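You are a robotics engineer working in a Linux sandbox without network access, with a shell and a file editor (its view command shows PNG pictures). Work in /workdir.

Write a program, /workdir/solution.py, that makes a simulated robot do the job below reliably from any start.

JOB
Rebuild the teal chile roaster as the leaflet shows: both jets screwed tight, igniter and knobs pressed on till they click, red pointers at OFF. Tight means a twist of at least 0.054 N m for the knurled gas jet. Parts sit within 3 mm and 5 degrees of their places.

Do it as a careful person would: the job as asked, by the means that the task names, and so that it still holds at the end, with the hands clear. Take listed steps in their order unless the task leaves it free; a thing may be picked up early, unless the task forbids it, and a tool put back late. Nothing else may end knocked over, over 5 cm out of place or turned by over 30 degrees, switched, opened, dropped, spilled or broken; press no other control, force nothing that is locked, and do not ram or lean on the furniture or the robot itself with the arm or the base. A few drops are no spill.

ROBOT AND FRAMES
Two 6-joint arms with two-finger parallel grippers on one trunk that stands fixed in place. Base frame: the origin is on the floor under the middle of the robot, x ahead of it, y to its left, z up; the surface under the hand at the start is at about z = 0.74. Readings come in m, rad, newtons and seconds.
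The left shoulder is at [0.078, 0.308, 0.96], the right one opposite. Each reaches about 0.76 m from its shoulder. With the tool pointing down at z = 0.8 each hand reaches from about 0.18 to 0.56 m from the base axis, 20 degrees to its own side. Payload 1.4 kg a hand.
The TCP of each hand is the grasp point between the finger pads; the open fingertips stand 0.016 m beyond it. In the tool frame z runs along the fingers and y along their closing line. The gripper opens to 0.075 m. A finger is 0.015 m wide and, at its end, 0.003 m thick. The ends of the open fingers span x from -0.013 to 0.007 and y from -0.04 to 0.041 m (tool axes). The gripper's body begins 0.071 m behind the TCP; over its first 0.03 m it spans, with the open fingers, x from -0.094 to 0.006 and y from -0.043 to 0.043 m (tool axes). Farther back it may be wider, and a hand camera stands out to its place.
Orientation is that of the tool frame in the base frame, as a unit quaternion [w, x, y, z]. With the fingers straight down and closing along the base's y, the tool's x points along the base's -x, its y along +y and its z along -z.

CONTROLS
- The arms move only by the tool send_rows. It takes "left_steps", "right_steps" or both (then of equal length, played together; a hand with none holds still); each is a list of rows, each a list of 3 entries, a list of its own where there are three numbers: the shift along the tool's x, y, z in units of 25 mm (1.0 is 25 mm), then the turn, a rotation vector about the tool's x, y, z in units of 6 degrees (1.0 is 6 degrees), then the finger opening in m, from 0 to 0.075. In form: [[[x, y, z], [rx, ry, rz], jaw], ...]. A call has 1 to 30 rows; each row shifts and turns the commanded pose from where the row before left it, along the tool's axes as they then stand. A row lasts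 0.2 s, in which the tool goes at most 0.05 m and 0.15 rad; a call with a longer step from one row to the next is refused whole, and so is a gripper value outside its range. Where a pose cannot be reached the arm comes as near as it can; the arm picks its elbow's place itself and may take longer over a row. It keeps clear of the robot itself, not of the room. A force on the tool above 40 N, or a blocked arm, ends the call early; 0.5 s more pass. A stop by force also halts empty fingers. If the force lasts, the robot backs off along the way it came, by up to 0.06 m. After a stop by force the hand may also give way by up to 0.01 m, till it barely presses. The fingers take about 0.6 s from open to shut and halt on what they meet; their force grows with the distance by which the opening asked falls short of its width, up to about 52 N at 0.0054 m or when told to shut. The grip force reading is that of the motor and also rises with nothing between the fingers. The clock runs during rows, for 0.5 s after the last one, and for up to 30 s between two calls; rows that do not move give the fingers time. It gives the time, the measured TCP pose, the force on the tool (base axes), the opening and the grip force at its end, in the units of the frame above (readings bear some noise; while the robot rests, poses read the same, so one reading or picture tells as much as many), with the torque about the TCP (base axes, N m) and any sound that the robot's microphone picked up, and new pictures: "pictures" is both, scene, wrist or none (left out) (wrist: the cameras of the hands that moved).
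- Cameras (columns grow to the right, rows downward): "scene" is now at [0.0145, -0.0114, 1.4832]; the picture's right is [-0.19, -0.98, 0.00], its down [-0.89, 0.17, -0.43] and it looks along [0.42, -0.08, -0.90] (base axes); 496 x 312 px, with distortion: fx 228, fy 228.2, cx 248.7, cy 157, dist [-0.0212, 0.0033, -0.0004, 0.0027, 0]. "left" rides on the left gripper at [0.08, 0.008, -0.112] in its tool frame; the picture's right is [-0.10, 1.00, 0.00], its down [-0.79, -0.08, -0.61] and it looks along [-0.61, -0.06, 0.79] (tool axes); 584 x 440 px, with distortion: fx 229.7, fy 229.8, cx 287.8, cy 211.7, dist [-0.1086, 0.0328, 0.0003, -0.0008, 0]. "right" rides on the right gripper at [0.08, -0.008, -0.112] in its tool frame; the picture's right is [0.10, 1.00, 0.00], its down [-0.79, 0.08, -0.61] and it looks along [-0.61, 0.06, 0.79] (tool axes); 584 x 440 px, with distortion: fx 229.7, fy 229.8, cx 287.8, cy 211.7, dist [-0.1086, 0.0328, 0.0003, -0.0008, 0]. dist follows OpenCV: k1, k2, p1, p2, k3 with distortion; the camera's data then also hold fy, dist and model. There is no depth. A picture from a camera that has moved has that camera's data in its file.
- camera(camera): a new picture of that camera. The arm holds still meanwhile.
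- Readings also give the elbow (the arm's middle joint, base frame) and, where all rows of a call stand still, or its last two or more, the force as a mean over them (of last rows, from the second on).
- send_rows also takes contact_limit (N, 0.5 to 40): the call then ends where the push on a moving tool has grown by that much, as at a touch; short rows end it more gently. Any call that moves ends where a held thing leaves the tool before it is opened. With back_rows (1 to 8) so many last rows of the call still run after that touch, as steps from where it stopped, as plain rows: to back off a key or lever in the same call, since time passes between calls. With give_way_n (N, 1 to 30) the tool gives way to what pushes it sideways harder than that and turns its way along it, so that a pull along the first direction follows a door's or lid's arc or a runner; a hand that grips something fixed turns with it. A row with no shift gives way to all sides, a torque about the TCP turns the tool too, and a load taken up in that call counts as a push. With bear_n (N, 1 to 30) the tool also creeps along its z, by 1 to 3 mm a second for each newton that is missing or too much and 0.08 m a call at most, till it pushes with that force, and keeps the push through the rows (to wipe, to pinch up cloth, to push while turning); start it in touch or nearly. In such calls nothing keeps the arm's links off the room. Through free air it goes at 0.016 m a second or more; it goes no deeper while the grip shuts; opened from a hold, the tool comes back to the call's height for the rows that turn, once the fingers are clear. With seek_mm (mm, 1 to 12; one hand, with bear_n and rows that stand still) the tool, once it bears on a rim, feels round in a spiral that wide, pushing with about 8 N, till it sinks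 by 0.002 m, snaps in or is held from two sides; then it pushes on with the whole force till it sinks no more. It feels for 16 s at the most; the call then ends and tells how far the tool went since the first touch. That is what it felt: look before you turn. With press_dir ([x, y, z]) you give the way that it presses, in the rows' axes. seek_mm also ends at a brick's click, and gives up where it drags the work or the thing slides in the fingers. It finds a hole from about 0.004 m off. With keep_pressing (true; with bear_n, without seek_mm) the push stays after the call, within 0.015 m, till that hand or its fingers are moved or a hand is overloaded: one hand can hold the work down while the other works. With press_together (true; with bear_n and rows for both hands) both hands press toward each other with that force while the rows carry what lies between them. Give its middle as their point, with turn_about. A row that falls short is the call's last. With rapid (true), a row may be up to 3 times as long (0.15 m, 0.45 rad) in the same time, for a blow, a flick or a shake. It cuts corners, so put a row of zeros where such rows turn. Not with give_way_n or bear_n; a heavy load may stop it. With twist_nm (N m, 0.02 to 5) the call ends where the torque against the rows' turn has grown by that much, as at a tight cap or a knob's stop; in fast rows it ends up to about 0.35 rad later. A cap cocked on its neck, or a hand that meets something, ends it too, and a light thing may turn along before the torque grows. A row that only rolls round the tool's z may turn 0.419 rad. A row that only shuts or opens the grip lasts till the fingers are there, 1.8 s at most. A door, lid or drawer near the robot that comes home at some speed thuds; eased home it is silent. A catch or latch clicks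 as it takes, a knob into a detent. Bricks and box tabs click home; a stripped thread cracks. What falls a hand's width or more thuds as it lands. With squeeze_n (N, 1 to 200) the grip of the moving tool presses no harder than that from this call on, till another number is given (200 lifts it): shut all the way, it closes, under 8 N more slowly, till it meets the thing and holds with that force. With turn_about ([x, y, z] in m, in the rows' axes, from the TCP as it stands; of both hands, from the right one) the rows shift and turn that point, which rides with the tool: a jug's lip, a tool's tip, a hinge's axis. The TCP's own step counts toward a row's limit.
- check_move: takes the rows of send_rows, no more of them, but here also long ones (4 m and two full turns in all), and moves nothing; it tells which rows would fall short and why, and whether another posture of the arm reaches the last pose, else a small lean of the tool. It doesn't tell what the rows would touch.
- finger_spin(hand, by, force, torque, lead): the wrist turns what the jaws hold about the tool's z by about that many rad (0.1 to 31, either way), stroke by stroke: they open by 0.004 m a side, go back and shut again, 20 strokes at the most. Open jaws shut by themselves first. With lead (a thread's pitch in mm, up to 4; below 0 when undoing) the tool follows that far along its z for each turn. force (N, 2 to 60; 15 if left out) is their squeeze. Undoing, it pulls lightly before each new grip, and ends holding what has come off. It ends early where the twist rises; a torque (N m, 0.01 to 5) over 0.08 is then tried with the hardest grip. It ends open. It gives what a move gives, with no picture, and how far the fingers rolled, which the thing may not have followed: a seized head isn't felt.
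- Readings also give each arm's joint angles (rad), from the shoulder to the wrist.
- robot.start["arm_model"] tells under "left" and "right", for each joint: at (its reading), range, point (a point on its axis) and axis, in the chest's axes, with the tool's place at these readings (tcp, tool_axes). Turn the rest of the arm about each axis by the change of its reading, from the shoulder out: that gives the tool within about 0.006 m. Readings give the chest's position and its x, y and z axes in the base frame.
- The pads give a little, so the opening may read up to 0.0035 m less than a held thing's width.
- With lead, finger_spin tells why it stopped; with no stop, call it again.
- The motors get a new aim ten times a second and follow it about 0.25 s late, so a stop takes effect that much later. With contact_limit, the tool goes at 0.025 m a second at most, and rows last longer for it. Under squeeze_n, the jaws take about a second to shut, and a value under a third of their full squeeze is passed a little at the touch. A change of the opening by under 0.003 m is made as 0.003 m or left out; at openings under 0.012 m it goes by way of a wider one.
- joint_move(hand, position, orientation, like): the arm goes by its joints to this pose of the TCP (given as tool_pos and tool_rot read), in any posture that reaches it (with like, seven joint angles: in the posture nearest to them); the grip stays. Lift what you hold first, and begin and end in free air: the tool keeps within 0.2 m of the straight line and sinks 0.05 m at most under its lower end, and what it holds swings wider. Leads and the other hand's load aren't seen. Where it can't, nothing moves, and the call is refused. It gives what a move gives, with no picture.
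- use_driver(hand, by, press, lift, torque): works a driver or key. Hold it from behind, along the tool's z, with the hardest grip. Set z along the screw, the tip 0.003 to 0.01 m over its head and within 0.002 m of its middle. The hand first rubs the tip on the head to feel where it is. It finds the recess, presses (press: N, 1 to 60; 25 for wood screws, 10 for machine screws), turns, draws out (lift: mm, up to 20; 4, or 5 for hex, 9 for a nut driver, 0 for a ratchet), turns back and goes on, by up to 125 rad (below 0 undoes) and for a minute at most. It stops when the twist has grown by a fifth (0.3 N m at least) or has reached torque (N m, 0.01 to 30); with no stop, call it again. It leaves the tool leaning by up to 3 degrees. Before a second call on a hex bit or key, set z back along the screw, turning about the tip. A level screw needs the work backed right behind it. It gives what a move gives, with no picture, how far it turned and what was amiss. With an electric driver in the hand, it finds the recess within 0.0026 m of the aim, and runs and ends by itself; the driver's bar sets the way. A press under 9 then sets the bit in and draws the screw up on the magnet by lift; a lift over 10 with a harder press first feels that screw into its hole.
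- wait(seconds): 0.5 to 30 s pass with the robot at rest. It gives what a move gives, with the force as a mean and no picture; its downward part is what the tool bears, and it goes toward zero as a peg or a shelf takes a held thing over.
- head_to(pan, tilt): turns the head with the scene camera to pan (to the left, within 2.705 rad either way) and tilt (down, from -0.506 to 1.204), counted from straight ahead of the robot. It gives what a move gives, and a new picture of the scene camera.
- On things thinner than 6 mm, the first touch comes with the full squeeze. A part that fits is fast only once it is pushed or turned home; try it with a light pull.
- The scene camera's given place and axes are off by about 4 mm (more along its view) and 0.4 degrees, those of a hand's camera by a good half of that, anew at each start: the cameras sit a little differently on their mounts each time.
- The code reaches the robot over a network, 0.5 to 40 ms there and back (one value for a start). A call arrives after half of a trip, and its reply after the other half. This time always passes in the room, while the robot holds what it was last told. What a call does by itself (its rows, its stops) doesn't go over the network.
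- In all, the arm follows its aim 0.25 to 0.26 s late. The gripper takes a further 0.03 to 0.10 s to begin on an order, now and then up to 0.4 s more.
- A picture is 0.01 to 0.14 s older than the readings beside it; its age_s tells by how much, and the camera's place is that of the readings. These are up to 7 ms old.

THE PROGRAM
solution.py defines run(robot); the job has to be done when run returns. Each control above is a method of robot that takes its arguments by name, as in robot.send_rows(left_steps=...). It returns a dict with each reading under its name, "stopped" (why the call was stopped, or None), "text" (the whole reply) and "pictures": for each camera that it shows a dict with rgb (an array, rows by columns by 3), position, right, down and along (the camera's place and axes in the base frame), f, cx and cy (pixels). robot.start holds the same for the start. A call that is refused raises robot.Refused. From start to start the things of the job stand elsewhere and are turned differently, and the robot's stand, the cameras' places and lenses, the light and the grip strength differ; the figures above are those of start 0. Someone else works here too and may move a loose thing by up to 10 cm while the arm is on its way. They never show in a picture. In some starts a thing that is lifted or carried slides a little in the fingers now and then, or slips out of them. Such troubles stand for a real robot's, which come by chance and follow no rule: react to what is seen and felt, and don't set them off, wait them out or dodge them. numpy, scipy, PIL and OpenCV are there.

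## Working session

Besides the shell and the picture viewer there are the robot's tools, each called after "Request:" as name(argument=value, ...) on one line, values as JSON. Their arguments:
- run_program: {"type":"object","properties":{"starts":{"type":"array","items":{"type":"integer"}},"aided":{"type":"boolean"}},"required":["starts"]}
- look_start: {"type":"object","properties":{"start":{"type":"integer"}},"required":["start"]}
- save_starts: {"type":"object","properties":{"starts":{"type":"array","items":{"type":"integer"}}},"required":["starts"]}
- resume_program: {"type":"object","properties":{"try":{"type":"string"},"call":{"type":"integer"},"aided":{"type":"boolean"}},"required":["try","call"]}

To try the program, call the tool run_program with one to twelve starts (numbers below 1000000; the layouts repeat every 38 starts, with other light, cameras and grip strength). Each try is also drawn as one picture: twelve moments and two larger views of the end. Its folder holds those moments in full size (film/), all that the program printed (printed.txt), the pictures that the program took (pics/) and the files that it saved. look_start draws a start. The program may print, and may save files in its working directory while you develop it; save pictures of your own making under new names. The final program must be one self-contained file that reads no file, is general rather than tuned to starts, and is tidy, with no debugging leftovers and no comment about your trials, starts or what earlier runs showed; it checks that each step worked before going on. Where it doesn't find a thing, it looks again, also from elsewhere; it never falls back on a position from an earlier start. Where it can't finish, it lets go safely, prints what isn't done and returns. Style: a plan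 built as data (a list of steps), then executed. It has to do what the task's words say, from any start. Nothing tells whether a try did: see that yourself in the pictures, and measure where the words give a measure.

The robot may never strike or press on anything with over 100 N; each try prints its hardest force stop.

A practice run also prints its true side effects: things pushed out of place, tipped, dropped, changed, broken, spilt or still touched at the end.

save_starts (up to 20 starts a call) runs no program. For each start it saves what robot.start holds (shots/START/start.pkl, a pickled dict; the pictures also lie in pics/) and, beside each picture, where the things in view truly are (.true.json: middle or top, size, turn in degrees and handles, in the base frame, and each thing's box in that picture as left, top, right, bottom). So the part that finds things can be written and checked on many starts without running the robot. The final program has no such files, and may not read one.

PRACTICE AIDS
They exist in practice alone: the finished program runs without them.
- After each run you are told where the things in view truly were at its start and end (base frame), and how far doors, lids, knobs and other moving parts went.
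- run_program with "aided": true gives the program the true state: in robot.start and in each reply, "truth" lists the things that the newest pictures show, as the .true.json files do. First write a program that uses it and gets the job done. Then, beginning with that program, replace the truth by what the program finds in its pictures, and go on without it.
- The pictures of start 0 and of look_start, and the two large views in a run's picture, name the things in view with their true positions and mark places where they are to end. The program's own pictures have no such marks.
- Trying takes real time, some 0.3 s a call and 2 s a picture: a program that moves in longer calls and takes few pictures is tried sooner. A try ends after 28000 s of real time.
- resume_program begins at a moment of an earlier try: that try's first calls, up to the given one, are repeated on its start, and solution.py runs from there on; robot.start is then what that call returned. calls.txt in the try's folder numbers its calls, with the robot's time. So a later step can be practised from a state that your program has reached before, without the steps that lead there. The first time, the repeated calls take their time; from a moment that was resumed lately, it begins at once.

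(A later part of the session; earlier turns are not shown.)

View /workdir/v/a.png

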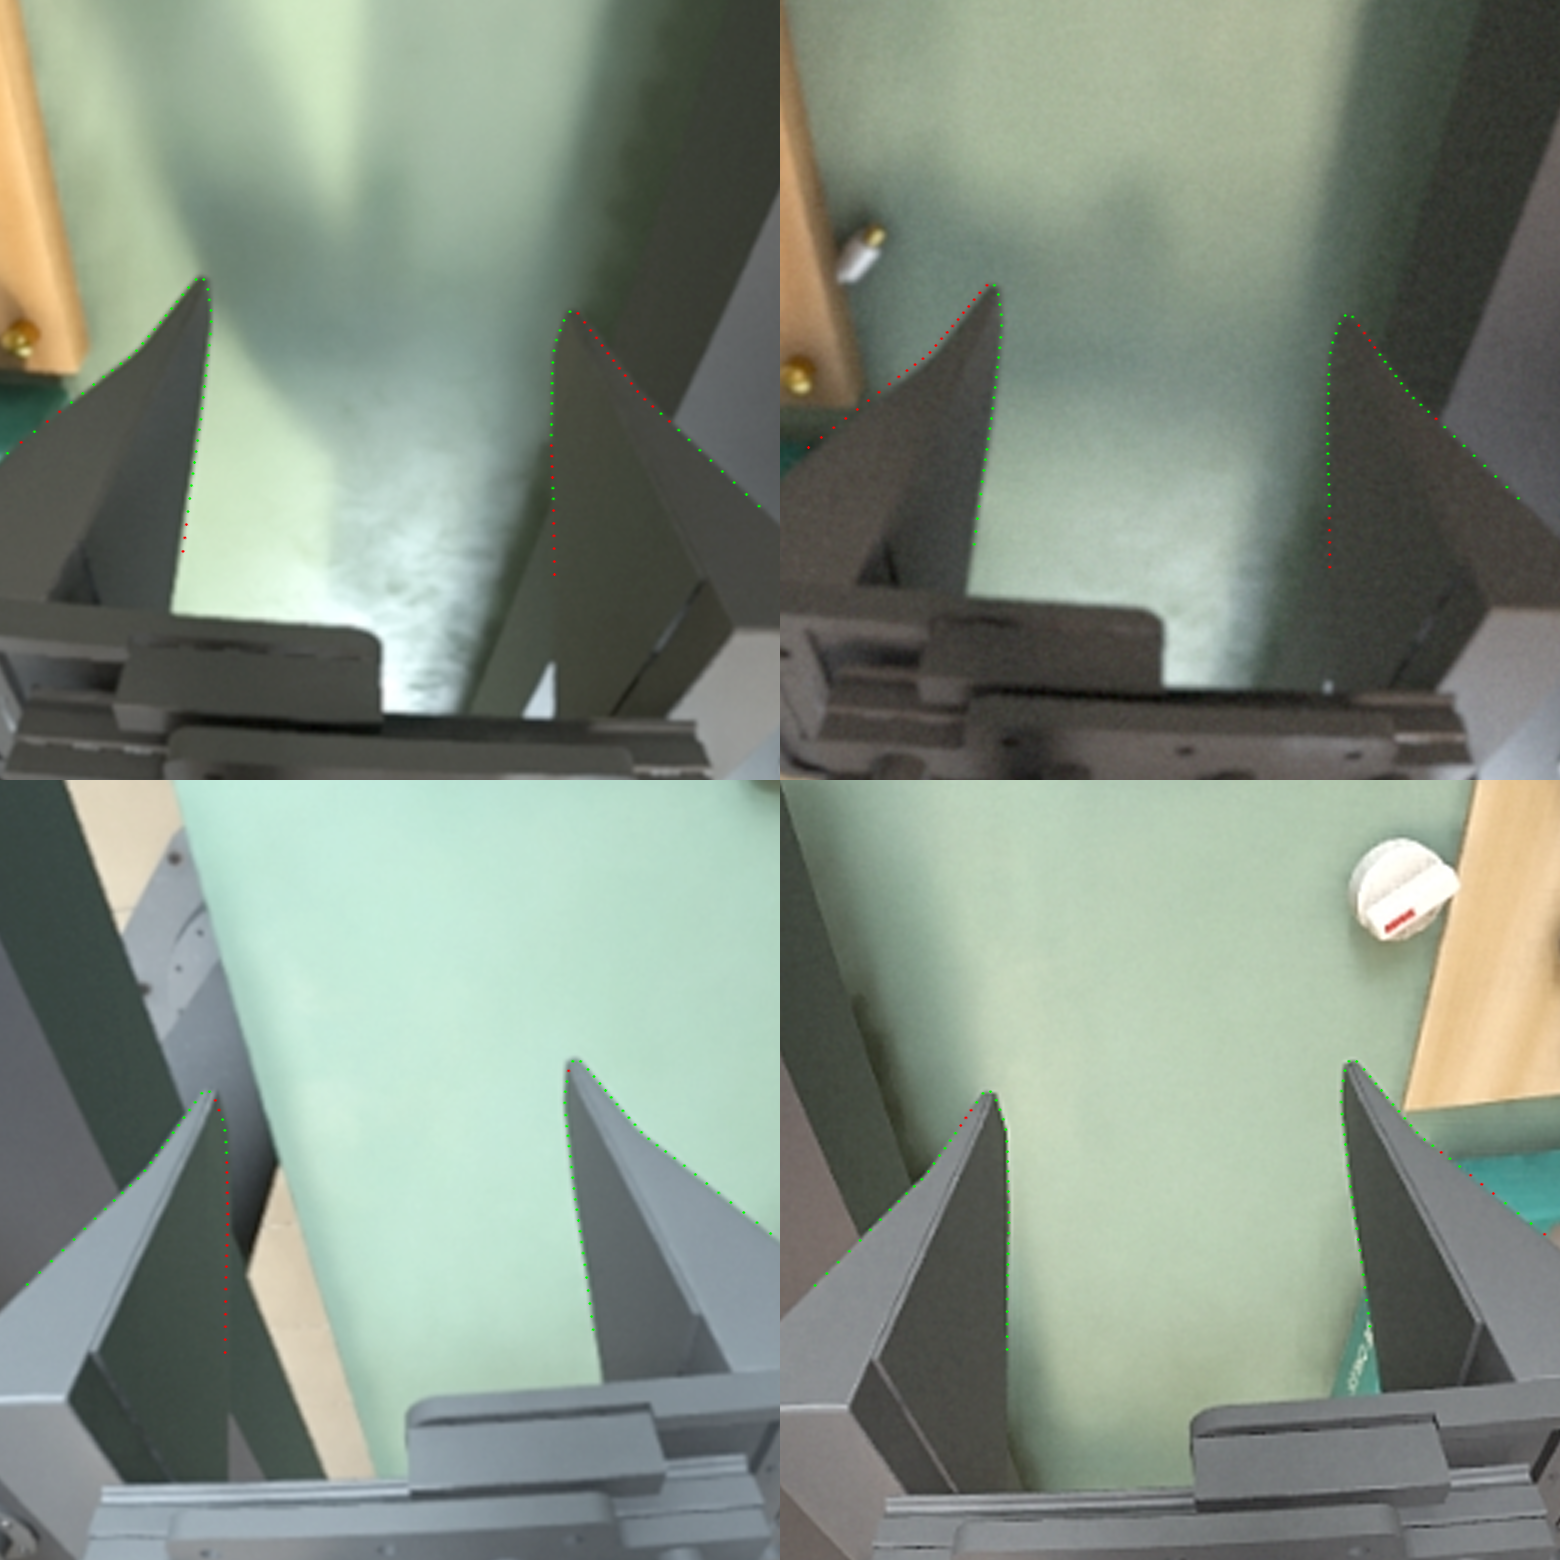

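```bash
cd /workdir; ls; wc -l src/*; cat src/00* src/05* src/10* src/20* src/30*
```

```text
pics
runs
shots
solution.py
src
start0
tools
v
    4 src/05_dev.py
   75 src/10_geometry.py
   50 src/20_arm.py
  106 src/30_solids.py
  152 src/40_vision.py
   79 src/50_roaster.py
   41 src/55_hand.py
   82 src/60_calibration.py
  128 src/70_arm.py
  169 src/80_bench.py
  886 total
def note(*a):
    pass


import itertools
from dataclasses import dataclass

import cv2
import numpy as np
from scipy.spatial import ConvexHull
from scipy.spatial.transform import Rotation


class Trouble(Exception):
    """A step did not work out."""


# ---------------------------------------------------------------- geometry
# Lengths are in mm, poses are 4 x 4 matrices, and a twist is a shift and a
# rotation vector in base axes, taken about the pose's own origin.

def frame(p=(0, 0, 0), w=(0, 0, 0)):
    T = np.eye(4)
    T[:3, :3] = cv2.Rodrigues(np.array(w, float))[0]
    T[:3, 3] = p
    return T


def at(x, y, z, yaw=0.0):
    return frame((x, y, z), (0, 0, np.radians(yaw)))


def inv(T):
    return np.linalg.inv(T)


def carry(T, points):
    return np.asarray(points, float) @ T[:3, :3].T + T[:3, 3]


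def twist(A, B):
    """The twist that takes pose B to pose A."""
    turn = Rotation.from_matrix(A[:3, :3] @ B[:3, :3].T).as_rotvec()
    return np.r_[A[:3, 3] - B[:3, 3], turn]


def nudge(T, d):
    out = frame(T[:3, 3] + d[:3], d[3:])
    out[:3, :3] = out[:3, :3] @ T[:3, :3]
    return out


def raised(T, height):
    return at(0, 0, height) @ T


def yaw_of(T):
    return np.degrees(np.arctan2(T[1, 0] - T[0, 1], T[0, 0] + T[1, 1]))


def tilt_of(T):
    return np.degrees(np.arccos(np.clip(abs(T[2, 2]), 0, 1)))


def wrap(angle, period=360.0):
    return (angle + period / 2) % period - period / 2


def norm(v):
    return np.linalg.norm(v, axis=-1)


def hand_pose(p, yaw=0.0, lean=0.0, side=0.0):
    """Fingers down at p, turned by yaw, their tips leaning ahead and to the left."""
    down = np.diag([-1.0, 1, -1, 1])
    return (at(*p, yaw) @ frame(w=(np.radians(side), 0, 0))
            @ frame(w=(0, -np.radians(lean), 0)) @ down)


# -------------------------------------------------------------- kinematics

SHOULDER = {"left": np.array([60.0, 300, 960]), "right": np.array([60.0, -300, 960])}
LINKS = (0.0, 20.0, 264.0, 252.2, 73.9, 0.0)    # along x, before each joint
AXES = np.eye(3)[[2, 1, 1, 1, 2, 0]]
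FLANGE = frame((166.4, 0, -44), (0, np.pi / 2, 0))
LOW = np.array([-2.0, -3.0, 0.2, -1.29, -1.5, -2.05])
HIGH = np.array([2.0, 0.45, 2.7, 1.77, 1.5, 2.05])
STIFFNESS = np.array([80e3, 80e3, 80e3, 10e3, 10e3, 10e3])    # N mm / rad


def forward(side, q):
    """Tool pose and Jacobian at the joint angles q."""
    T = frame(SHOULDER[side])
    points, axes = [], []
    for link, axis, angle in zip(LINKS, AXES, q):
        T = T @ frame((link, 0, 0), axis * angle)
        points.append(T[:3, 3])
        axes.append(T[:3, :3] @ axis)
    T = T @ FLANGE
    return T, np.vstack([np.cross(axes, T[:3, 3] - points).T, np.transpose(axes)])


def inverse(side, T):
    """Joint angles for one pose or many, and their margin to the limits.

    A pose out of reach gets a negative margin and the angles of the pose
    drawn in toward the shoulder at the same height."""
    x, z = T[..., :3, 0], T[..., :3, 2]
    w = T[..., :3, 3] - FLANGE[0, 3] * z + FLANGE[2, 3] * x - SHOULDER[side]
    swing = np.arctan2(w[..., 1], w[..., 0])
    out = np.stack([np.cos(swing), np.sin(swing), 0 * swing], -1)
    down = np.arctan2(-z[..., 2], (z * out).sum(-1))
    aside = np.arcsin(np.clip(np.cross(out, z)[..., 2], -1, 1))
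    k = np.sin(down)[..., None] * out + np.cos(down)[..., None] * [0, 0, 1]
    roll = np.arctan2((x * np.cross(k, z)).sum(-1), -(x * k).sum(-1))
    a, b = LINKS[2:4]
    r = norm(w[..., :2]) - LINKS[1] - LINKS[4] * np.cos(down)
    h = w[..., 2] + LINKS[4] * np.sin(down)
    r_max = np.sqrt(np.maximum(a * a + b * b + 2 * a * b * np.cos(LOW[2]) - h * h, 1))
    spare = (r_max - r) / 100
    r = np.minimum(r, r_max)
    bend = np.arccos(np.clip((r * r + h * h - a * a - b * b) / (2 * a * b), -1, 1))
    lift = -np.arctan2(h, r) - np.arctan2(b * np.sin(bend), a + b * np.cos(bend))
    q = np.stack([swing, lift, bend, down - lift - bend, aside, roll], -1)
    margins = np.minimum(q - LOW, HIGH - q)
    margins[..., 2] = np.minimum(spare, HIGH[2] - bend)
    return q, margins.min(-1)


# ------------------------------------------------------------------ solids
# A thing's shape is a list of tubes and convex hulls. Each gives its edges as
# rows of (point, tangent) and the distance at which rays enter it.

def segment(a, b, step):
    a, b = np.array(a, float), np.array(b, float)
    count = max(1, round(norm(b - a) / step))
    share = (np.arange(count)[:, None] + 0.5) / count
    return np.hstack([a + share * (b - a), np.tile((b - a) / norm(b - a), (count, 1))])


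def circle(centre, radius, step):
    count = max(8, round(2 * np.pi * radius / step))
    a = (np.arange(count) + 0.5) * 2 * np.pi / count
    c, s, zero = np.cos(a), np.sin(a), 0 * a
    return np.hstack([centre + radius * np.c_[c, s, zero], np.c_[-s, c, zero]])


def outline(corners, step):
    return np.vstack([segment(a, b, step) for a, b in zip(corners, np.roll(corners, -1, 0))])


def carry_edges(T, edges):
    return np.hstack([carry(T, edges[:, :3]), edges[:, 3:6] @ T[:3, :3].T, edges[:, 6:]])


class Tube:
    def __init__(self, colour, outer, z0, z1, inner=0.0, pose=np.eye(4)):
        self.colour, self.outer, self.inner = colour, outer, inner
        self.z0, self.z1, self.pose, self.back = z0, z1, pose, inv(pose)

    def rims(self, step):
        return [circle((0, 0, z), r, step) for r in (self.outer, self.inner) if r
                for z in (self.z0, self.z1)]

    def points(self, step):
        return carry(self.pose, np.vstack(self.rims(step))[:, :3])

    def edges(self, eye, step):
        eye = carry(self.back, eye)
        edges = self.rims(step)
        if norm(eye[:2]) > self.outer:
            half = np.arccos(self.outer / norm(eye[:2]))
            for a in np.arctan2(eye[1], eye[0]) + np.array([half, -half]):
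                x, y = self.outer * np.cos(a), self.outer * np.sin(a)
                edges.append(segment((x, y, self.z0), (x, y, self.z1), step))
        return carry_edges(self.pose, np.vstack(edges))

    def entry(self, eye, rays):
        o, d = carry(self.back, eye), rays @ self.back[:3, :3].T + 1e-9
        a, b = (d[:, :2] ** 2).sum(1), d[:, :2] @ o[:2]

        def within(radius):
            half = np.sqrt(np.maximum(b * b - a * (o[:2] @ o[:2] - radius ** 2), 0))
            return (-b - half) / a, (-b + half) / a

        t0, t1 = (self.z0 - o[2]) / d[:, 2], (self.z1 - o[2]) / d[:, 2]
        enter, leave = within(self.outer)
        enter = np.maximum(enter, np.minimum(t0, t1))
        leave = np.minimum(leave, np.maximum(t0, t1))
        bore_in, bore_out = within(self.inner)
        enter = np.where((enter > bore_in) & (enter < bore_out), bore_out, enter)
        return np.where((enter < leave) & (enter > 0), enter, np.inf)


class Hull:
    def __init__(self, colour, corners):
        self.colour = colour
        hull = ConvexHull(corners)
        self.planes = np.unique(hull.equations.round(6), axis=0)
        self.creases = [hull.points[np.delete(face, k)]
                        for i, face in enumerate(hull.simplices)
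                        for k, j in enumerate(hull.neighbors[i])
                        if i < j and hull.equations[i, :3] @ hull.equations[j, :3] < 0.999]
        self.corners = hull.points[hull.vertices]

    def points(self, step):
        return np.vstack([self.corners, self.edges(None, step)[:, :3]])

    def edges(self, eye, step):
        return np.vstack([segment(a, b, step) for a, b in self.creases])

    def entry(self, eye, rays):
        rate = rays @ self.planes[:, :3].T + 1e-12
        t = -(self.planes[:, :3] @ eye + self.planes[:, 3]) / rate
        enter = np.where(rate < 0, t, -np.inf).max(1)
        leave = np.where(rate > 0, t, np.inf).min(1)
        return np.where((enter < leave) & (enter > 0), enter, np.inf)


def box(colour, xs, ys, zs, pose=np.eye(4)):
    return Hull(colour, carry(pose, list(itertools.product(xs, ys, zs))))


def cast(bodies, eye, rays):
    """Distance and colour of what each ray meets first among (shape, pose) pairs."""
    depth, colour = np.full(len(rays), np.inf), np.full(len(rays), -1)
    for shape, pose in bodies:
        origin, local = carry(inv(pose), eye), rays @ pose[:3, :3]
        for solid in shape:
            t = solid.entry(origin, local)
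            colour[t < depth] = solid.colour
            depth = np.minimum(depth, t)
    return depth, colour

cat: 'src/00*': No such file or directory
```

```bash
cd /workdir; cat src/40* src/50* src/55*
```

```text
# ------------------------------------------------------------------ vision

TEAL, BRASS, RED, BLACK, WHITE, METAL, WOOD, FINGER = range(8)    # colours of solids
LIGHT, TEALNESS, YELLOWNESS, REDNESS = range(4)                   # bands of a picture


def ramp(x, low, high):
    return np.clip((x - low) / (high - low), 0, 1)


def camera_pose(picture):
    T = frame(1000 * np.array(picture["position"]))
    axes = np.transpose([picture["right"], picture["down"], picture["along"]])
    T[:3, :3] = Rotation.from_matrix(axes).as_matrix()
    return T


class Shot:
    """A picture, its camera's pose, and the known bodies that may hide things in it."""

    def __init__(self, picture, pose, bodies=()):
        self.rgb, self.pose, self.bodies = picture["rgb"], pose, list(bodies)
        self.focal = np.array([picture["f"], picture.get("fy", picture["f"])])
        self.centre = np.array([picture["cx"], picture["cy"]])
        self.dist = np.array(picture.get("dist", np.zeros(5)), float)
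        r, g, b = cv2.split(cv2.GaussianBlur(self.rgb.astype(np.float32), (0, 0), 0.7))
        s = (r + g + b) / 3 + 12
        self.bands = np.dstack([np.log(s), (g + b - 2 * r) / (2 * s),
                                (r + 0.5 * g - 1.5 * b) / (1.5 * s), (r - g) / s])
        self.likeness = colour_likeness(self.bands)

    @property
    def eye(self):
        return self.pose[:3, 3]

    def project(self, points):
        Y = (np.asarray(points, float) - self.eye) @ self.pose[:3, :3]
        depth = np.maximum(Y[..., 2], 0.3 * norm(Y))
        x, y = Y[..., 0] / depth, Y[..., 1] / depth
        r2 = x * x + y * y
        k1, k2, p1, p2, k3 = self.dist
        gain = 1 + r2 * (k1 + r2 * (k2 + r2 * k3))
        u = x * gain + 2 * p1 * x * y + p2 * (r2 + 2 * x * x)
        v = y * gain + 2 * p2 * x * y + p1 * (r2 + 2 * y * y)
        return np.stack([u, v], -1) * self.focal + self.centre

    def rays(self, pixels):
        flat = ((np.asarray(pixels, float) - self.centre) / self.focal).reshape(-1, 1, 2)
        flat = cv2.undistortPoints(flat, np.eye(3), self.dist)[:, 0]
        rays = np.c_[flat, np.ones(len(flat))] @ self.pose[:3, :3].T
        return rays / norm(rays)[:, None]

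    def inside(self, pixels, border=3):
        size = np.array(self.rgb.shape[1::-1])
        return ((pixels >= border) & (pixels < size - border)).all(-1)

    def sample(self, image, pixels):
        """Values of an image at a two-dimensional array of pixel positions."""
        return cv2.remap(image, pixels.astype(np.float32), None, cv2.INTER_LINEAR,
                         borderMode=cv2.BORDER_REPLICATE)

    def sees(self, points, bodies=(), slack=1.0):
        """Which points lie in the picture with nothing known in front of them."""
        rays = points - self.eye
        depth, _ = cast([*self.bodies, *bodies], self.eye, rays / norm(rays)[:, None])
        return self.inside(self.project(points)) & (depth > norm(rays) - slack)


def colour_likeness(bands):
    """For each colour, how much each pixel looks like it, from 0 to 1."""
    light, teal, yellow, red = cv2.split(bands)
    return {TEAL: ramp(teal, 0.35, 0.55)}


def edge_normals(shot, edges):
    """Pixel positions of edge points, and unit vectors toward the edges' left."""
    pixels = shot.project(edges[:, :3])
    along = shot.project(edges[:, :3] + 0.1 * edges[:, 3:6]) - pixels
    along /= norm(along)[:, None] + 1e-12
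    return pixels, np.c_[along[:, 1], -along[:, 0]]


def edge_profiles(shot, image, pixels, normals, reach):
    """The image across each edge point, in half pixels, smoothed along the edge."""
    steps = np.arange(-reach - 2, reach + 2.01, 0.5)
    across = pixels[:, None] + steps[:, None] * normals[:, None]
    along = 0.8 * np.c_[-normals[:, 1], normals[:, 0]][:, None]
    return sum(shot.sample(image, across + k * along) for k in (-1, 0, 1)) / 3


def best_peaks(response, reach):
    """Offset in pixels and weight of the best peak near the middle of each row."""
    steps = 0.5 * (np.arange(response.shape[1]) - (response.shape[1] - 1) / 2)
    middle = response[:, 1:-1]
    peaks = (middle >= response[:, :-2]) & (middle > response[:, 2:])
    merit = np.where(peaks, middle * np.exp(-(steps[1:-1] / reach) ** 2), 0)
    rows, best = np.arange(len(response)), merit.argmax(1) + 1
    before, peak, after = (response[rows, best + k] for k in (-1, 0, 1))
    found = merit.max(1) > 0
    offset = steps[best] + 0.25 * (before - after) / np.minimum(before - 2 * peak + after, -1e-9)
    return np.where(found, offset, 0), np.where(found, ramp(peak, 0, 0.15) ** 2, 0)


@dataclass
class Fit:
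    pose: np.ndarray
    score: float           # the share of the model's edges that were found in place
    count: int             # how many of its edge points were in view
    information: np.ndarray


def fit_edges(shot, model, pose, spread, reaches):
    """Move a model until its edges lie on the picture's.

    spread is the covariance of the first guess, and reaches are the distances
    in pixels over which edges are looked for, round by round."""
    guess, prior = pose, inv(spread)
    for reach in reaches:
        points, pixels, normals, offset, weight = model.measure(shot, pose, reach)
        shifts = np.stack([((shot.project(points + 0.1 * e) - pixels) * normals).sum(1) / 0.1
                           for e in np.eye(3)], 1)
        J = np.hstack([shifts, np.cross(points - pose[:3, 3], shifts)])
        step, pull = np.zeros(6), prior @ twist(pose, guess)
        for k in range(6):
            scale = max(0.6, 0.6 * reach * 0.7 ** k)
            robust = weight / (1 + ((offset - J @ step) / scale) ** 2) ** 2
            information = J.T @ (J * robust[:, None])
            step = np.linalg.solve(information + prior, J.T @ (robust * offset) - pull)
        pose = nudge(pose, step)
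    score = weight[abs(offset - J @ step) < 1].sum() / max(1, len(weight))
    return Fit(pose, score, len(weight), information)


def spread(shift, height, tilt, turn):
    """Covariance of a pose from its deviations in mm and degrees."""
    return np.diag(np.r_[shift, shift, height, np.radians([tilt, tilt, turn])] ** 2)


def grid(centre, reach, step):
    xs, ys = (np.arange(-r, r + 1e-6, step) for r in np.broadcast_to(reach, 2))
    return np.array([(centre[0] + x, centre[1] + y, 0) for x in xs for y in ys])


def best_apart(places, scores, apart, count):
    """Indices of the best scores whose places lie apart from each other."""
    scores, chosen = scores.copy(), []
    while len(chosen) < count and scores.max() > -np.inf:
        chosen.append(scores.argmax())
        scores[norm(places - places[chosen[-1]]) < apart] = -np.inf
    return chosen


# ------------------------------------------------------------- the roaster
# Its frame: origin in the middle of the burner on the top face, x toward the
# back, y to the left of someone who stands at the knobs.

TABLE, ROASTER_TOP = 740.0, 800.0
STUDS = [(0.0, 23.0), (0.0, -23.0)]
SOCKET = (-75.1, 0.0)
STEMS = [(-139.8, 56.0), (-139.8, -56.0)]
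SLOT_ANGLES = (45, 135, 225, 315)


class Roaster:
    body = [box(TEAL, (-175, 110), (-125, 125), (-54, -1)),
            box(METAL, (-99, 104), (-118, 118), (-2, -0.7))]
    fittings = ([Tube(METAL, 45, 0, 6.6, 40.2), Tube(METAL, 9.4, 0, 8.7, pose=at(*SOCKET, 0))]
                + [Tube(BRASS, 3, 0, 9, pose=at(*p, 0)) for p in STUDS]
                + [Tube(BRASS, 3, 0, 17, pose=at(*p, 0)) for p in STEMS]
                + [box(METAL, (86, 117), (-7.5, 7.5), (0, 16.3), at(0, 0, 0, a))
                   for a in SLOT_ANGLES])
    shape = body + fittings

    def __init__(self):
        """Rows of point, tangent, band, order (1 a step, 2 a line) and sign."""
        def oblong(x0, x1, half, z, step):
            return outline(np.array([(x0, -half, z), (x1, -half, z),
                                     (x1, half, z), (x0, half, z)]), step)

        plain, dark, paint = (LIGHT, 1, 0), (LIGHT, 1, -1), (LIGHT, 2, 1)
        marks = [(oblong(-99.2, 104.3, 118.1, -0.7, 6), (TEALNESS, 1, -1)),
                 (circle((0, 0, 6.6), 45.1, 6), plain), (circle((0, 0, 6.6), 40.2, 5), plain),
                 (circle((*SOCKET, 8.7), 2.8, 2), dark), (circle((*SOCKET, 8.7), 9.4, 4), plain)]
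        marks += [(carry_edges(at(0, 0, 0, a), oblong(89.6, 113.7, 3.75, 16.3, 3)), dark)
                  for a in SLOT_ANGLES]
        strokes = [(-2.1, 37.6, 7.1, 37.6), (-2.1, 31, 7.1, 31), (-2.1, 26, 7.1, 26),
                   (2.5, 35.8, 2.5, 32.8), (-0.6, -25.5, 5.2, -25.5), (-0.6, -26.5, -0.6, -30.5),
                   (27.9, 0.6, 34.3, 0.6), (34.3, -0.4, 34.3, -3.9),
                   (27.9, -6.4, 34.3, -6.4), (34.3, -7.4, 34.3, -10.9)]
        lettering = np.vstack([segment((a, b, 0), (c, d, 0), 2.5) for a, b, c, d in strokes]
                              + [circle((2.3, -35, 0), 2.9, 3), circle((31.1, 7.1, 0), 3.2, 3)])
        for stem in STEMS:
            marks += [(circle((*stem, 0.3), 6.9, 3), (YELLOWNESS, 1, 1)),
                      (carry_edges(at(*stem, 0), lettering), paint)]
        self.edges = np.vstack([np.c_[rows, np.tile(kind, (len(rows), 1))] for rows, kind in marks])

    def measure(self, shot, pose, reach):
        edges = carry_edges(pose, self.edges)
        edges = edges[shot.sees(edges[:, :3], [(self.fittings, pose)], slack=3)]
        if len(edges) < 10:
            raise Trouble("the roaster is out of view")
        pixels, normals = edge_normals(shot, edges)
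        band, order, sign = edges[:, 6].astype(int), edges[:, 7:8], edges[:, 8:9]
        profile = edge_profiles(shot, shot.bands, pixels, normals, reach)
        profile = profile[np.arange(len(edges)), :, band]
        response = np.where(order == 1, profile[:, 5:-1] - profile[:, 1:-5],
                            profile[:, 3:-3] - (profile[:, 6:] + profile[:, :-6]) / 2)
        response = np.where(sign == 0, abs(response), response * sign)
        return edges[:, :3], pixels, normals, *best_peaks(response, reach)

    def candidates(self, shot, guess, reach, step, turns, count):
        """The poses around a guess at which the teal in the picture fits best."""
        offsets, poses, scores = grid((0, 0), reach, step), [], []
        for turn in turns:
            pose = guess @ at(0, 0, 0, turn)
            points = carry(pose, grid((-32, 0), (216, 180), 12))
            points = points[shot.sees(points)]
            rays = (points - shot.eye) / norm(points - shot.eye)[:, None]
            depth, colour = cast([(self.body, pose)], shot.eye, rays)
            points[colour >= 0] = (shot.eye + rays * depth[:, None])[colour >= 0]
            pixels = shot.project(points + offsets[:, None])
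            teal = shot.sample(shot.likeness[TEAL], pixels) * shot.inside(pixels)
            scores.append(teal @ np.where(colour == TEAL, 1.0, -0.7) / max(1, (colour == TEAL).sum()))
            poses += [frame(offset) @ pose for offset in offsets]
        scores, poses = np.concatenate(scores), np.array(poses)
        return poses[best_apart(poses[:, :3, 3], scores, 2 * step, count)]


ROASTER = Roaster()


# ------------------------------------------------------------- the gripper

FINGER_FACE = [(6, 16), (-3, 15), (-12, 7), (-34, -25), (-75, -66), (7, -66)]    # x, z
FINGER_CORNERS = np.array([(x, y, z) for x, z in FINGER_FACE
                           for y in (0, np.interp(-z, (-16, 12, 66), (2.5, 8.5, 24)))])
HAND_BODY = [box(FINGER, (-94, 7), (-45, 45), (-101, -66)),
             box(FINGER, (-76, -12), (-32, 32), (-190, -101))]
CAMERA_BODY = box(FINGER, (62, 100), (-26, 26), (-138, -100))


def hand_shape(opening):
    """The gripper in the tool frame, without its camera."""
    return [Hull(FINGER, (FINGER_CORNERS + (0, opening / 2, 0)) * (1, sign, 1))
            for sign in (1, -1)] + HAND_BODY


def pinch(point, yaw, lean=0.0, side=0.0):
    """The hand pose whose fingertips just reach down to a point."""
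    point = np.add(point, (0, 0, 4.5 * abs(np.sin(np.radians(lean)))))
    return hand_pose(point, yaw, lean, side) @ at(-1.5, 0, -16)


class Fingers:
    """The outline of both fingers as their own camera sees it."""

    RIM = np.array([(-34, 0, -25), (-25.1, 0, -12), (-17.8, 0, 0), (-11.6, 0, 7), (-7.2, 0, 12),
                    (-2.9, 0, 15), (4.2, 0.9, 16), (6.2, 2.2, 16), (5, 3.7, 14), (5, 4.8, 8),
                    (5, 6.2, 0), (5, 8.6, -12), (5, 12.2, -20), (5, 16.3, -30), (5, 20.6, -40)])

    def __init__(self, opening):
        rims = [(self.RIM + (0, opening / 2, 0)) * (1, sign, 1) for sign in (1, -1)]
        self.edges = np.vstack([segment(a, b, 2.5) for rim in rims for a, b in zip(rim, rim[1:])])

    def measure(self, shot, pose, reach):
        edges = carry_edges(pose, self.edges)
        pixels, normals = edge_normals(shot, edges)
        profile = edge_profiles(shot, np.exp(shot.bands[..., LIGHT] / 2), pixels, normals, reach)
        response = 2 * abs(profile[:, 5:-1] - profile[:, 1:-5]) / profile.mean(1, keepdims=True)
        return edges[:, :3], pixels, normals, *best_peaks(response, reach)
```

```bash
cd /workdir; cat src/60* src/70*
```

```text
# ------------------------------------------------------------- calibration

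class Calibration:
    """A Kalman filter over the errors of both arms' readings and the roaster's place.

    An arm's errors are joint offsets, a shift of its base, a shift and a turn of
    its tool, sag under gravity, and a local rest that fades as the arm moves."""

    LOCAL = np.array([0.8] * 3 + [0.004] * 3)
    ARM = np.r_[[0.02] * 6, [3] * 3, [4] * 3, [0.04] * 3, [0.03] * 3, LOCAL]
    SLICES = {"left": slice(0, 24), "right": slice(24, 48)}

    def __init__(self):
        self.state = np.zeros(51)
        self.covariance = np.diag(np.r_[self.ARM, self.ARM, 1, 1, 1] ** 2)
        self.last_q = {}

    @property
    def roaster(self):
        x, y, yaw = self.state[48:]
        return at(x, y, ROASTER_TOP, np.degrees(yaw))

    def move_roaster(self, pose, shift, turn):
        """Start again from this pose, good to so many mm and degrees."""
        self.state[48:] = *pose[:2, 3], np.radians(yaw_of(pose))
        self.covariance[48:, :] = self.covariance[:, 48:] = 0
        self.doubt_roaster(shift, turn)

    def doubt_roaster(self, shift, turn):
        self.covariance[48:, 48:] += np.diag([shift, shift, np.radians(turn)]) ** 2

    def basis(self, side, read):
        J = forward(side, inverse(side, read)[0])[1]
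        R, zero = read[:3, :3], np.zeros((3, 3))
        levers = np.abs(J[2, 1:4] - [J[2, 3], J[2, 3], 0]) / 300
        return np.hstack([J, np.eye(6, 3), np.block([[R, zero], [zero, R]]),
                          J[:, 1:4] * levers, np.eye(6)])

    def true(self, side, read):
        return nudge(read, self.basis(side, read) @ self.state[self.SLICES[side]])

    def reading(self, side, true):
        read = true
        for _ in range(3):
            read = nudge(true, -self.basis(side, read) @ self.state[self.SLICES[side]])
        return read

    def moved_to(self, side, q):
        """Let the local error fade by how far the arm has gone since it was last seen."""
        keep = np.exp(-norm(q - self.last_q.get(side, q)) / 0.7)
        local = np.arange(51)[self.SLICES[side]][-6:]
        self.state[local] *= keep
        self.covariance[local, :] *= keep
        self.covariance[:, local] *= keep
        self.covariance[local, local] += (1 - keep ** 2) * self.LOCAL ** 2
        self.last_q[side] = q

    def sensitivity(self, side, read, point):
        """How the twist by which a thing at this point seems off depends on the state."""
        lever = np.eye(6)
        lever[:3, 3:] = np.cross(np.eye(3), point - read[:3, 3]).T
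        H = np.zeros((6, 51))
        H[:, self.SLICES[side]] = -lever @ self.basis(side, read)
        return H

    def roaster_sensitivity(self, side, read):
        H = self.sensitivity(side, read, self.roaster[:3, 3])
        H[[0, 1, 5], [48, 49, 50]] = 1
        return H

    def spread(self, H):
        return H @ self.covariance @ H.T + spread(0.3, 0.3, 0.1, 0.1)

    def update(self, H, seen, information):
        """Take in the twist by which the roaster seemed off its expected pose."""
        noise = inv(information + 1e-3 * inv(self.spread(H))) + spread(0.1, 0.1, 0.03, 0.03)
        gain = self.covariance @ H.T @ inv(H @ self.covariance @ H.T + noise)
        self.state += gain @ seen
        self.covariance -= gain @ H @ self.covariance
        self.covariance = (self.covariance + self.covariance.T) / 2


# ------------------------------------------------------------------ an arm

TRAVEL_HEIGHT = 890.0    # nothing of the hand or its load goes lower between two places
DITHER = np.outer([1, -0.85, 0.7, -0.55, 0.4, -0.25, 0.1, 0], [12, 16, -16, 16, 16, 16]) / 1000


class Arm:
    """Moves one arm between true poses, through its joint angles."""

    def __init__(self, robot, side, calibration):
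        self.robot, self.side, self.calibration = robot, side, calibration
        self.take(robot.start)
        self.mount = inv(self.read) @ camera_pose(robot.start["pictures"][side])
        self.lens_shift = np.zeros(3)
        self.command = self.q              # the joint angles last asked for
        self.bias = np.zeros(6)            # by how much they lead the readings at rest
        self.jaw, self.load = 75.0, []     # the opening asked for; (shape, pose in the hand)

    def take(self, reply):
        self.reply = reply
        self.read = frame(1000 * np.array(reply[self.side + "_tool_pos"]))
        w, x, y, z = reply[self.side + "_tool_rot"]
        self.read[:3, :3] = Rotation.from_quat([x, y, z, w]).as_matrix()
        self.q = inverse(self.side, self.read)[0]
        self.width = 1000 * reply[self.side + "_width"]

    @property
    def pose(self):
        return self.calibration.true(self.side, self.read)

    def angles(self, pose):
        """The joint angles that put the hand at a true pose, or as near as it can come."""
        q, _ = inverse(self.side, self.calibration.reading(self.side, pose))
        return np.clip(q, LOW, HIGH)

    def margin(self, pose):
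        return inverse(self.side, self.calibration.reading(self.side, pose))[1]

    def play(self, path, **options):
        """Send one row for each set of joint angles."""
        for first in range(0, len(path), 30):
            rows, pose = [], forward(self.side, self.command)[0]
            for self.command in np.clip(path[first:first + 30], LOW - 0.03, HIGH + 0.01):
                step = inv(pose) @ forward(self.side, self.command)[0]
                pose = pose @ step
                turn = Rotation.from_matrix(step[:3, :3]).as_rotvec(degrees=True)
                rows.append([(step[:3, 3] / 25).tolist(), (turn / 6).tolist(), self.jaw / 1000])
            self.take(self.robot.send_rows(**{self.side + "_steps": rows}, **options))
            if self.reply["stopped"]:
                self.command = self.q
                raise Trouble(f"the {self.side} arm stopped: {self.reply['stopped']}")

    def follow(self, path, pace=40.0):
        """Go through these joint angles at up to so many mm a row, easing in and out."""
        path = np.array([self.command, *path])
        poses = [forward(self.side, q)[0] for q in path]
        steps = np.array([twist(b, a) for a, b in zip(poses, poses[1:])])
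        costs = np.max([norm(steps[:, :3]), 320 * norm(steps[:, 3:]),
                        250 * abs(np.diff(path, axis=0)).max(1)], 0) / pace
        marks = np.r_[0, np.cumsum(costs + 1e-6)]
        count = int(np.ceil(marks[-1])) + 2
        speeds = np.minimum(1, np.minimum(np.arange(count), np.arange(count)[::-1]) * 0.4 + 0.3)
        times = np.cumsum(speeds) / speeds.sum() * marks[-1]
        self.play(np.transpose([np.interp(times, marks, joint) for joint in path.T]))

    def straight(self, start, end):
        step = twist(end, start)
        count = int(max(norm(step[:3]) / 15, norm(step[3:]) / 0.06)) + 1
        return [self.angles(nudge(start, step * k / count)) + self.bias for k in range(1, count + 1)]

    def line(self, pose, pace=25.0):
        self.follow(self.straight(self.pose, pose), pace)

    def aloft(self, pose):
        """The pose, raised till the hand and its load are at travel height."""
        bodies = [(hand_shape(self.width) + [CAMERA_BODY], np.eye(4)), *self.load]
        lowest = min(carry(pose @ held, solid.points(30))[:, 2].min()
                     for shape, held in bodies for solid in shape)
        return raised(pose, max(0, TRAVEL_HEIGHT - lowest))

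    def travel(self, pose, low=False):
        """Go straight up, across at travel height, and straight down to the pose."""
        if low and norm(twist(pose, self.pose)[:2]) < 25:
            return self.line(pose)
        start, end = self.aloft(self.pose), self.aloft(pose)
        q0, q1 = self.angles(start), self.angles(end)
        count = int(abs(q1 - q0).max() / 0.1) + 1
        across = [self.calibration.true(self.side, forward(self.side, q)[0])
                  for q in np.linspace(q0, q1, count + 1)[1:]]
        self.follow(self.straight(self.pose, start)
                    + [self.angles(self.aloft(T)) + self.bias for T in across]
                    + self.straight(end, pose))

    def settle(self, pose, within=0.6, tries=4):
        """Shake the joints' friction off and correct until the hand stands at the pose."""
        goal = self.angles(pose)
        for k in range(tries):
            self.play(goal + self.bias + DITHER)
            self.bias = np.clip(self.bias + (0.8 if k == 0 else 0.5) * (goal - self.q), -0.08, 0.08)
            error = twist(pose, self.pose)
            if norm(error[:2]) < within and abs(error[2]) < 2 * within:
                break

    def pushing(self, pose, force):
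        """The joint angles with which the hand at this pose exerts this force."""
        q = self.angles(pose)
        return q + self.bias + forward(self.side, q)[1][:3].T @ force / STIFFNESS

    def relax(self):
        """Stop pushing, so that the arm does not spring when it lets go."""
        self.follow([self.q + self.bias], 20)

    def grip(self, opening, **options):
        self.jaw = float(np.clip(opening, 0, 75))
        self.play([self.command], **options)

    def shoot(self, bodies=()):
        picture = self.robot.camera(camera=self.side)["pictures"][self.side]
        self.read = camera_pose(picture) @ inv(self.mount)
        self.calibration.moved_to(self.side, self.q)
        return self.develop(picture, bodies)

    def develop(self, picture, bodies=()):
        hand = self.pose
        own = [(hand_shape(self.width), hand)] + [(shape, hand @ held) for shape, held in self.load]
        return Shot(picture, hand @ frame(self.lens_shift) @ self.mount, own + list(bodies))
```

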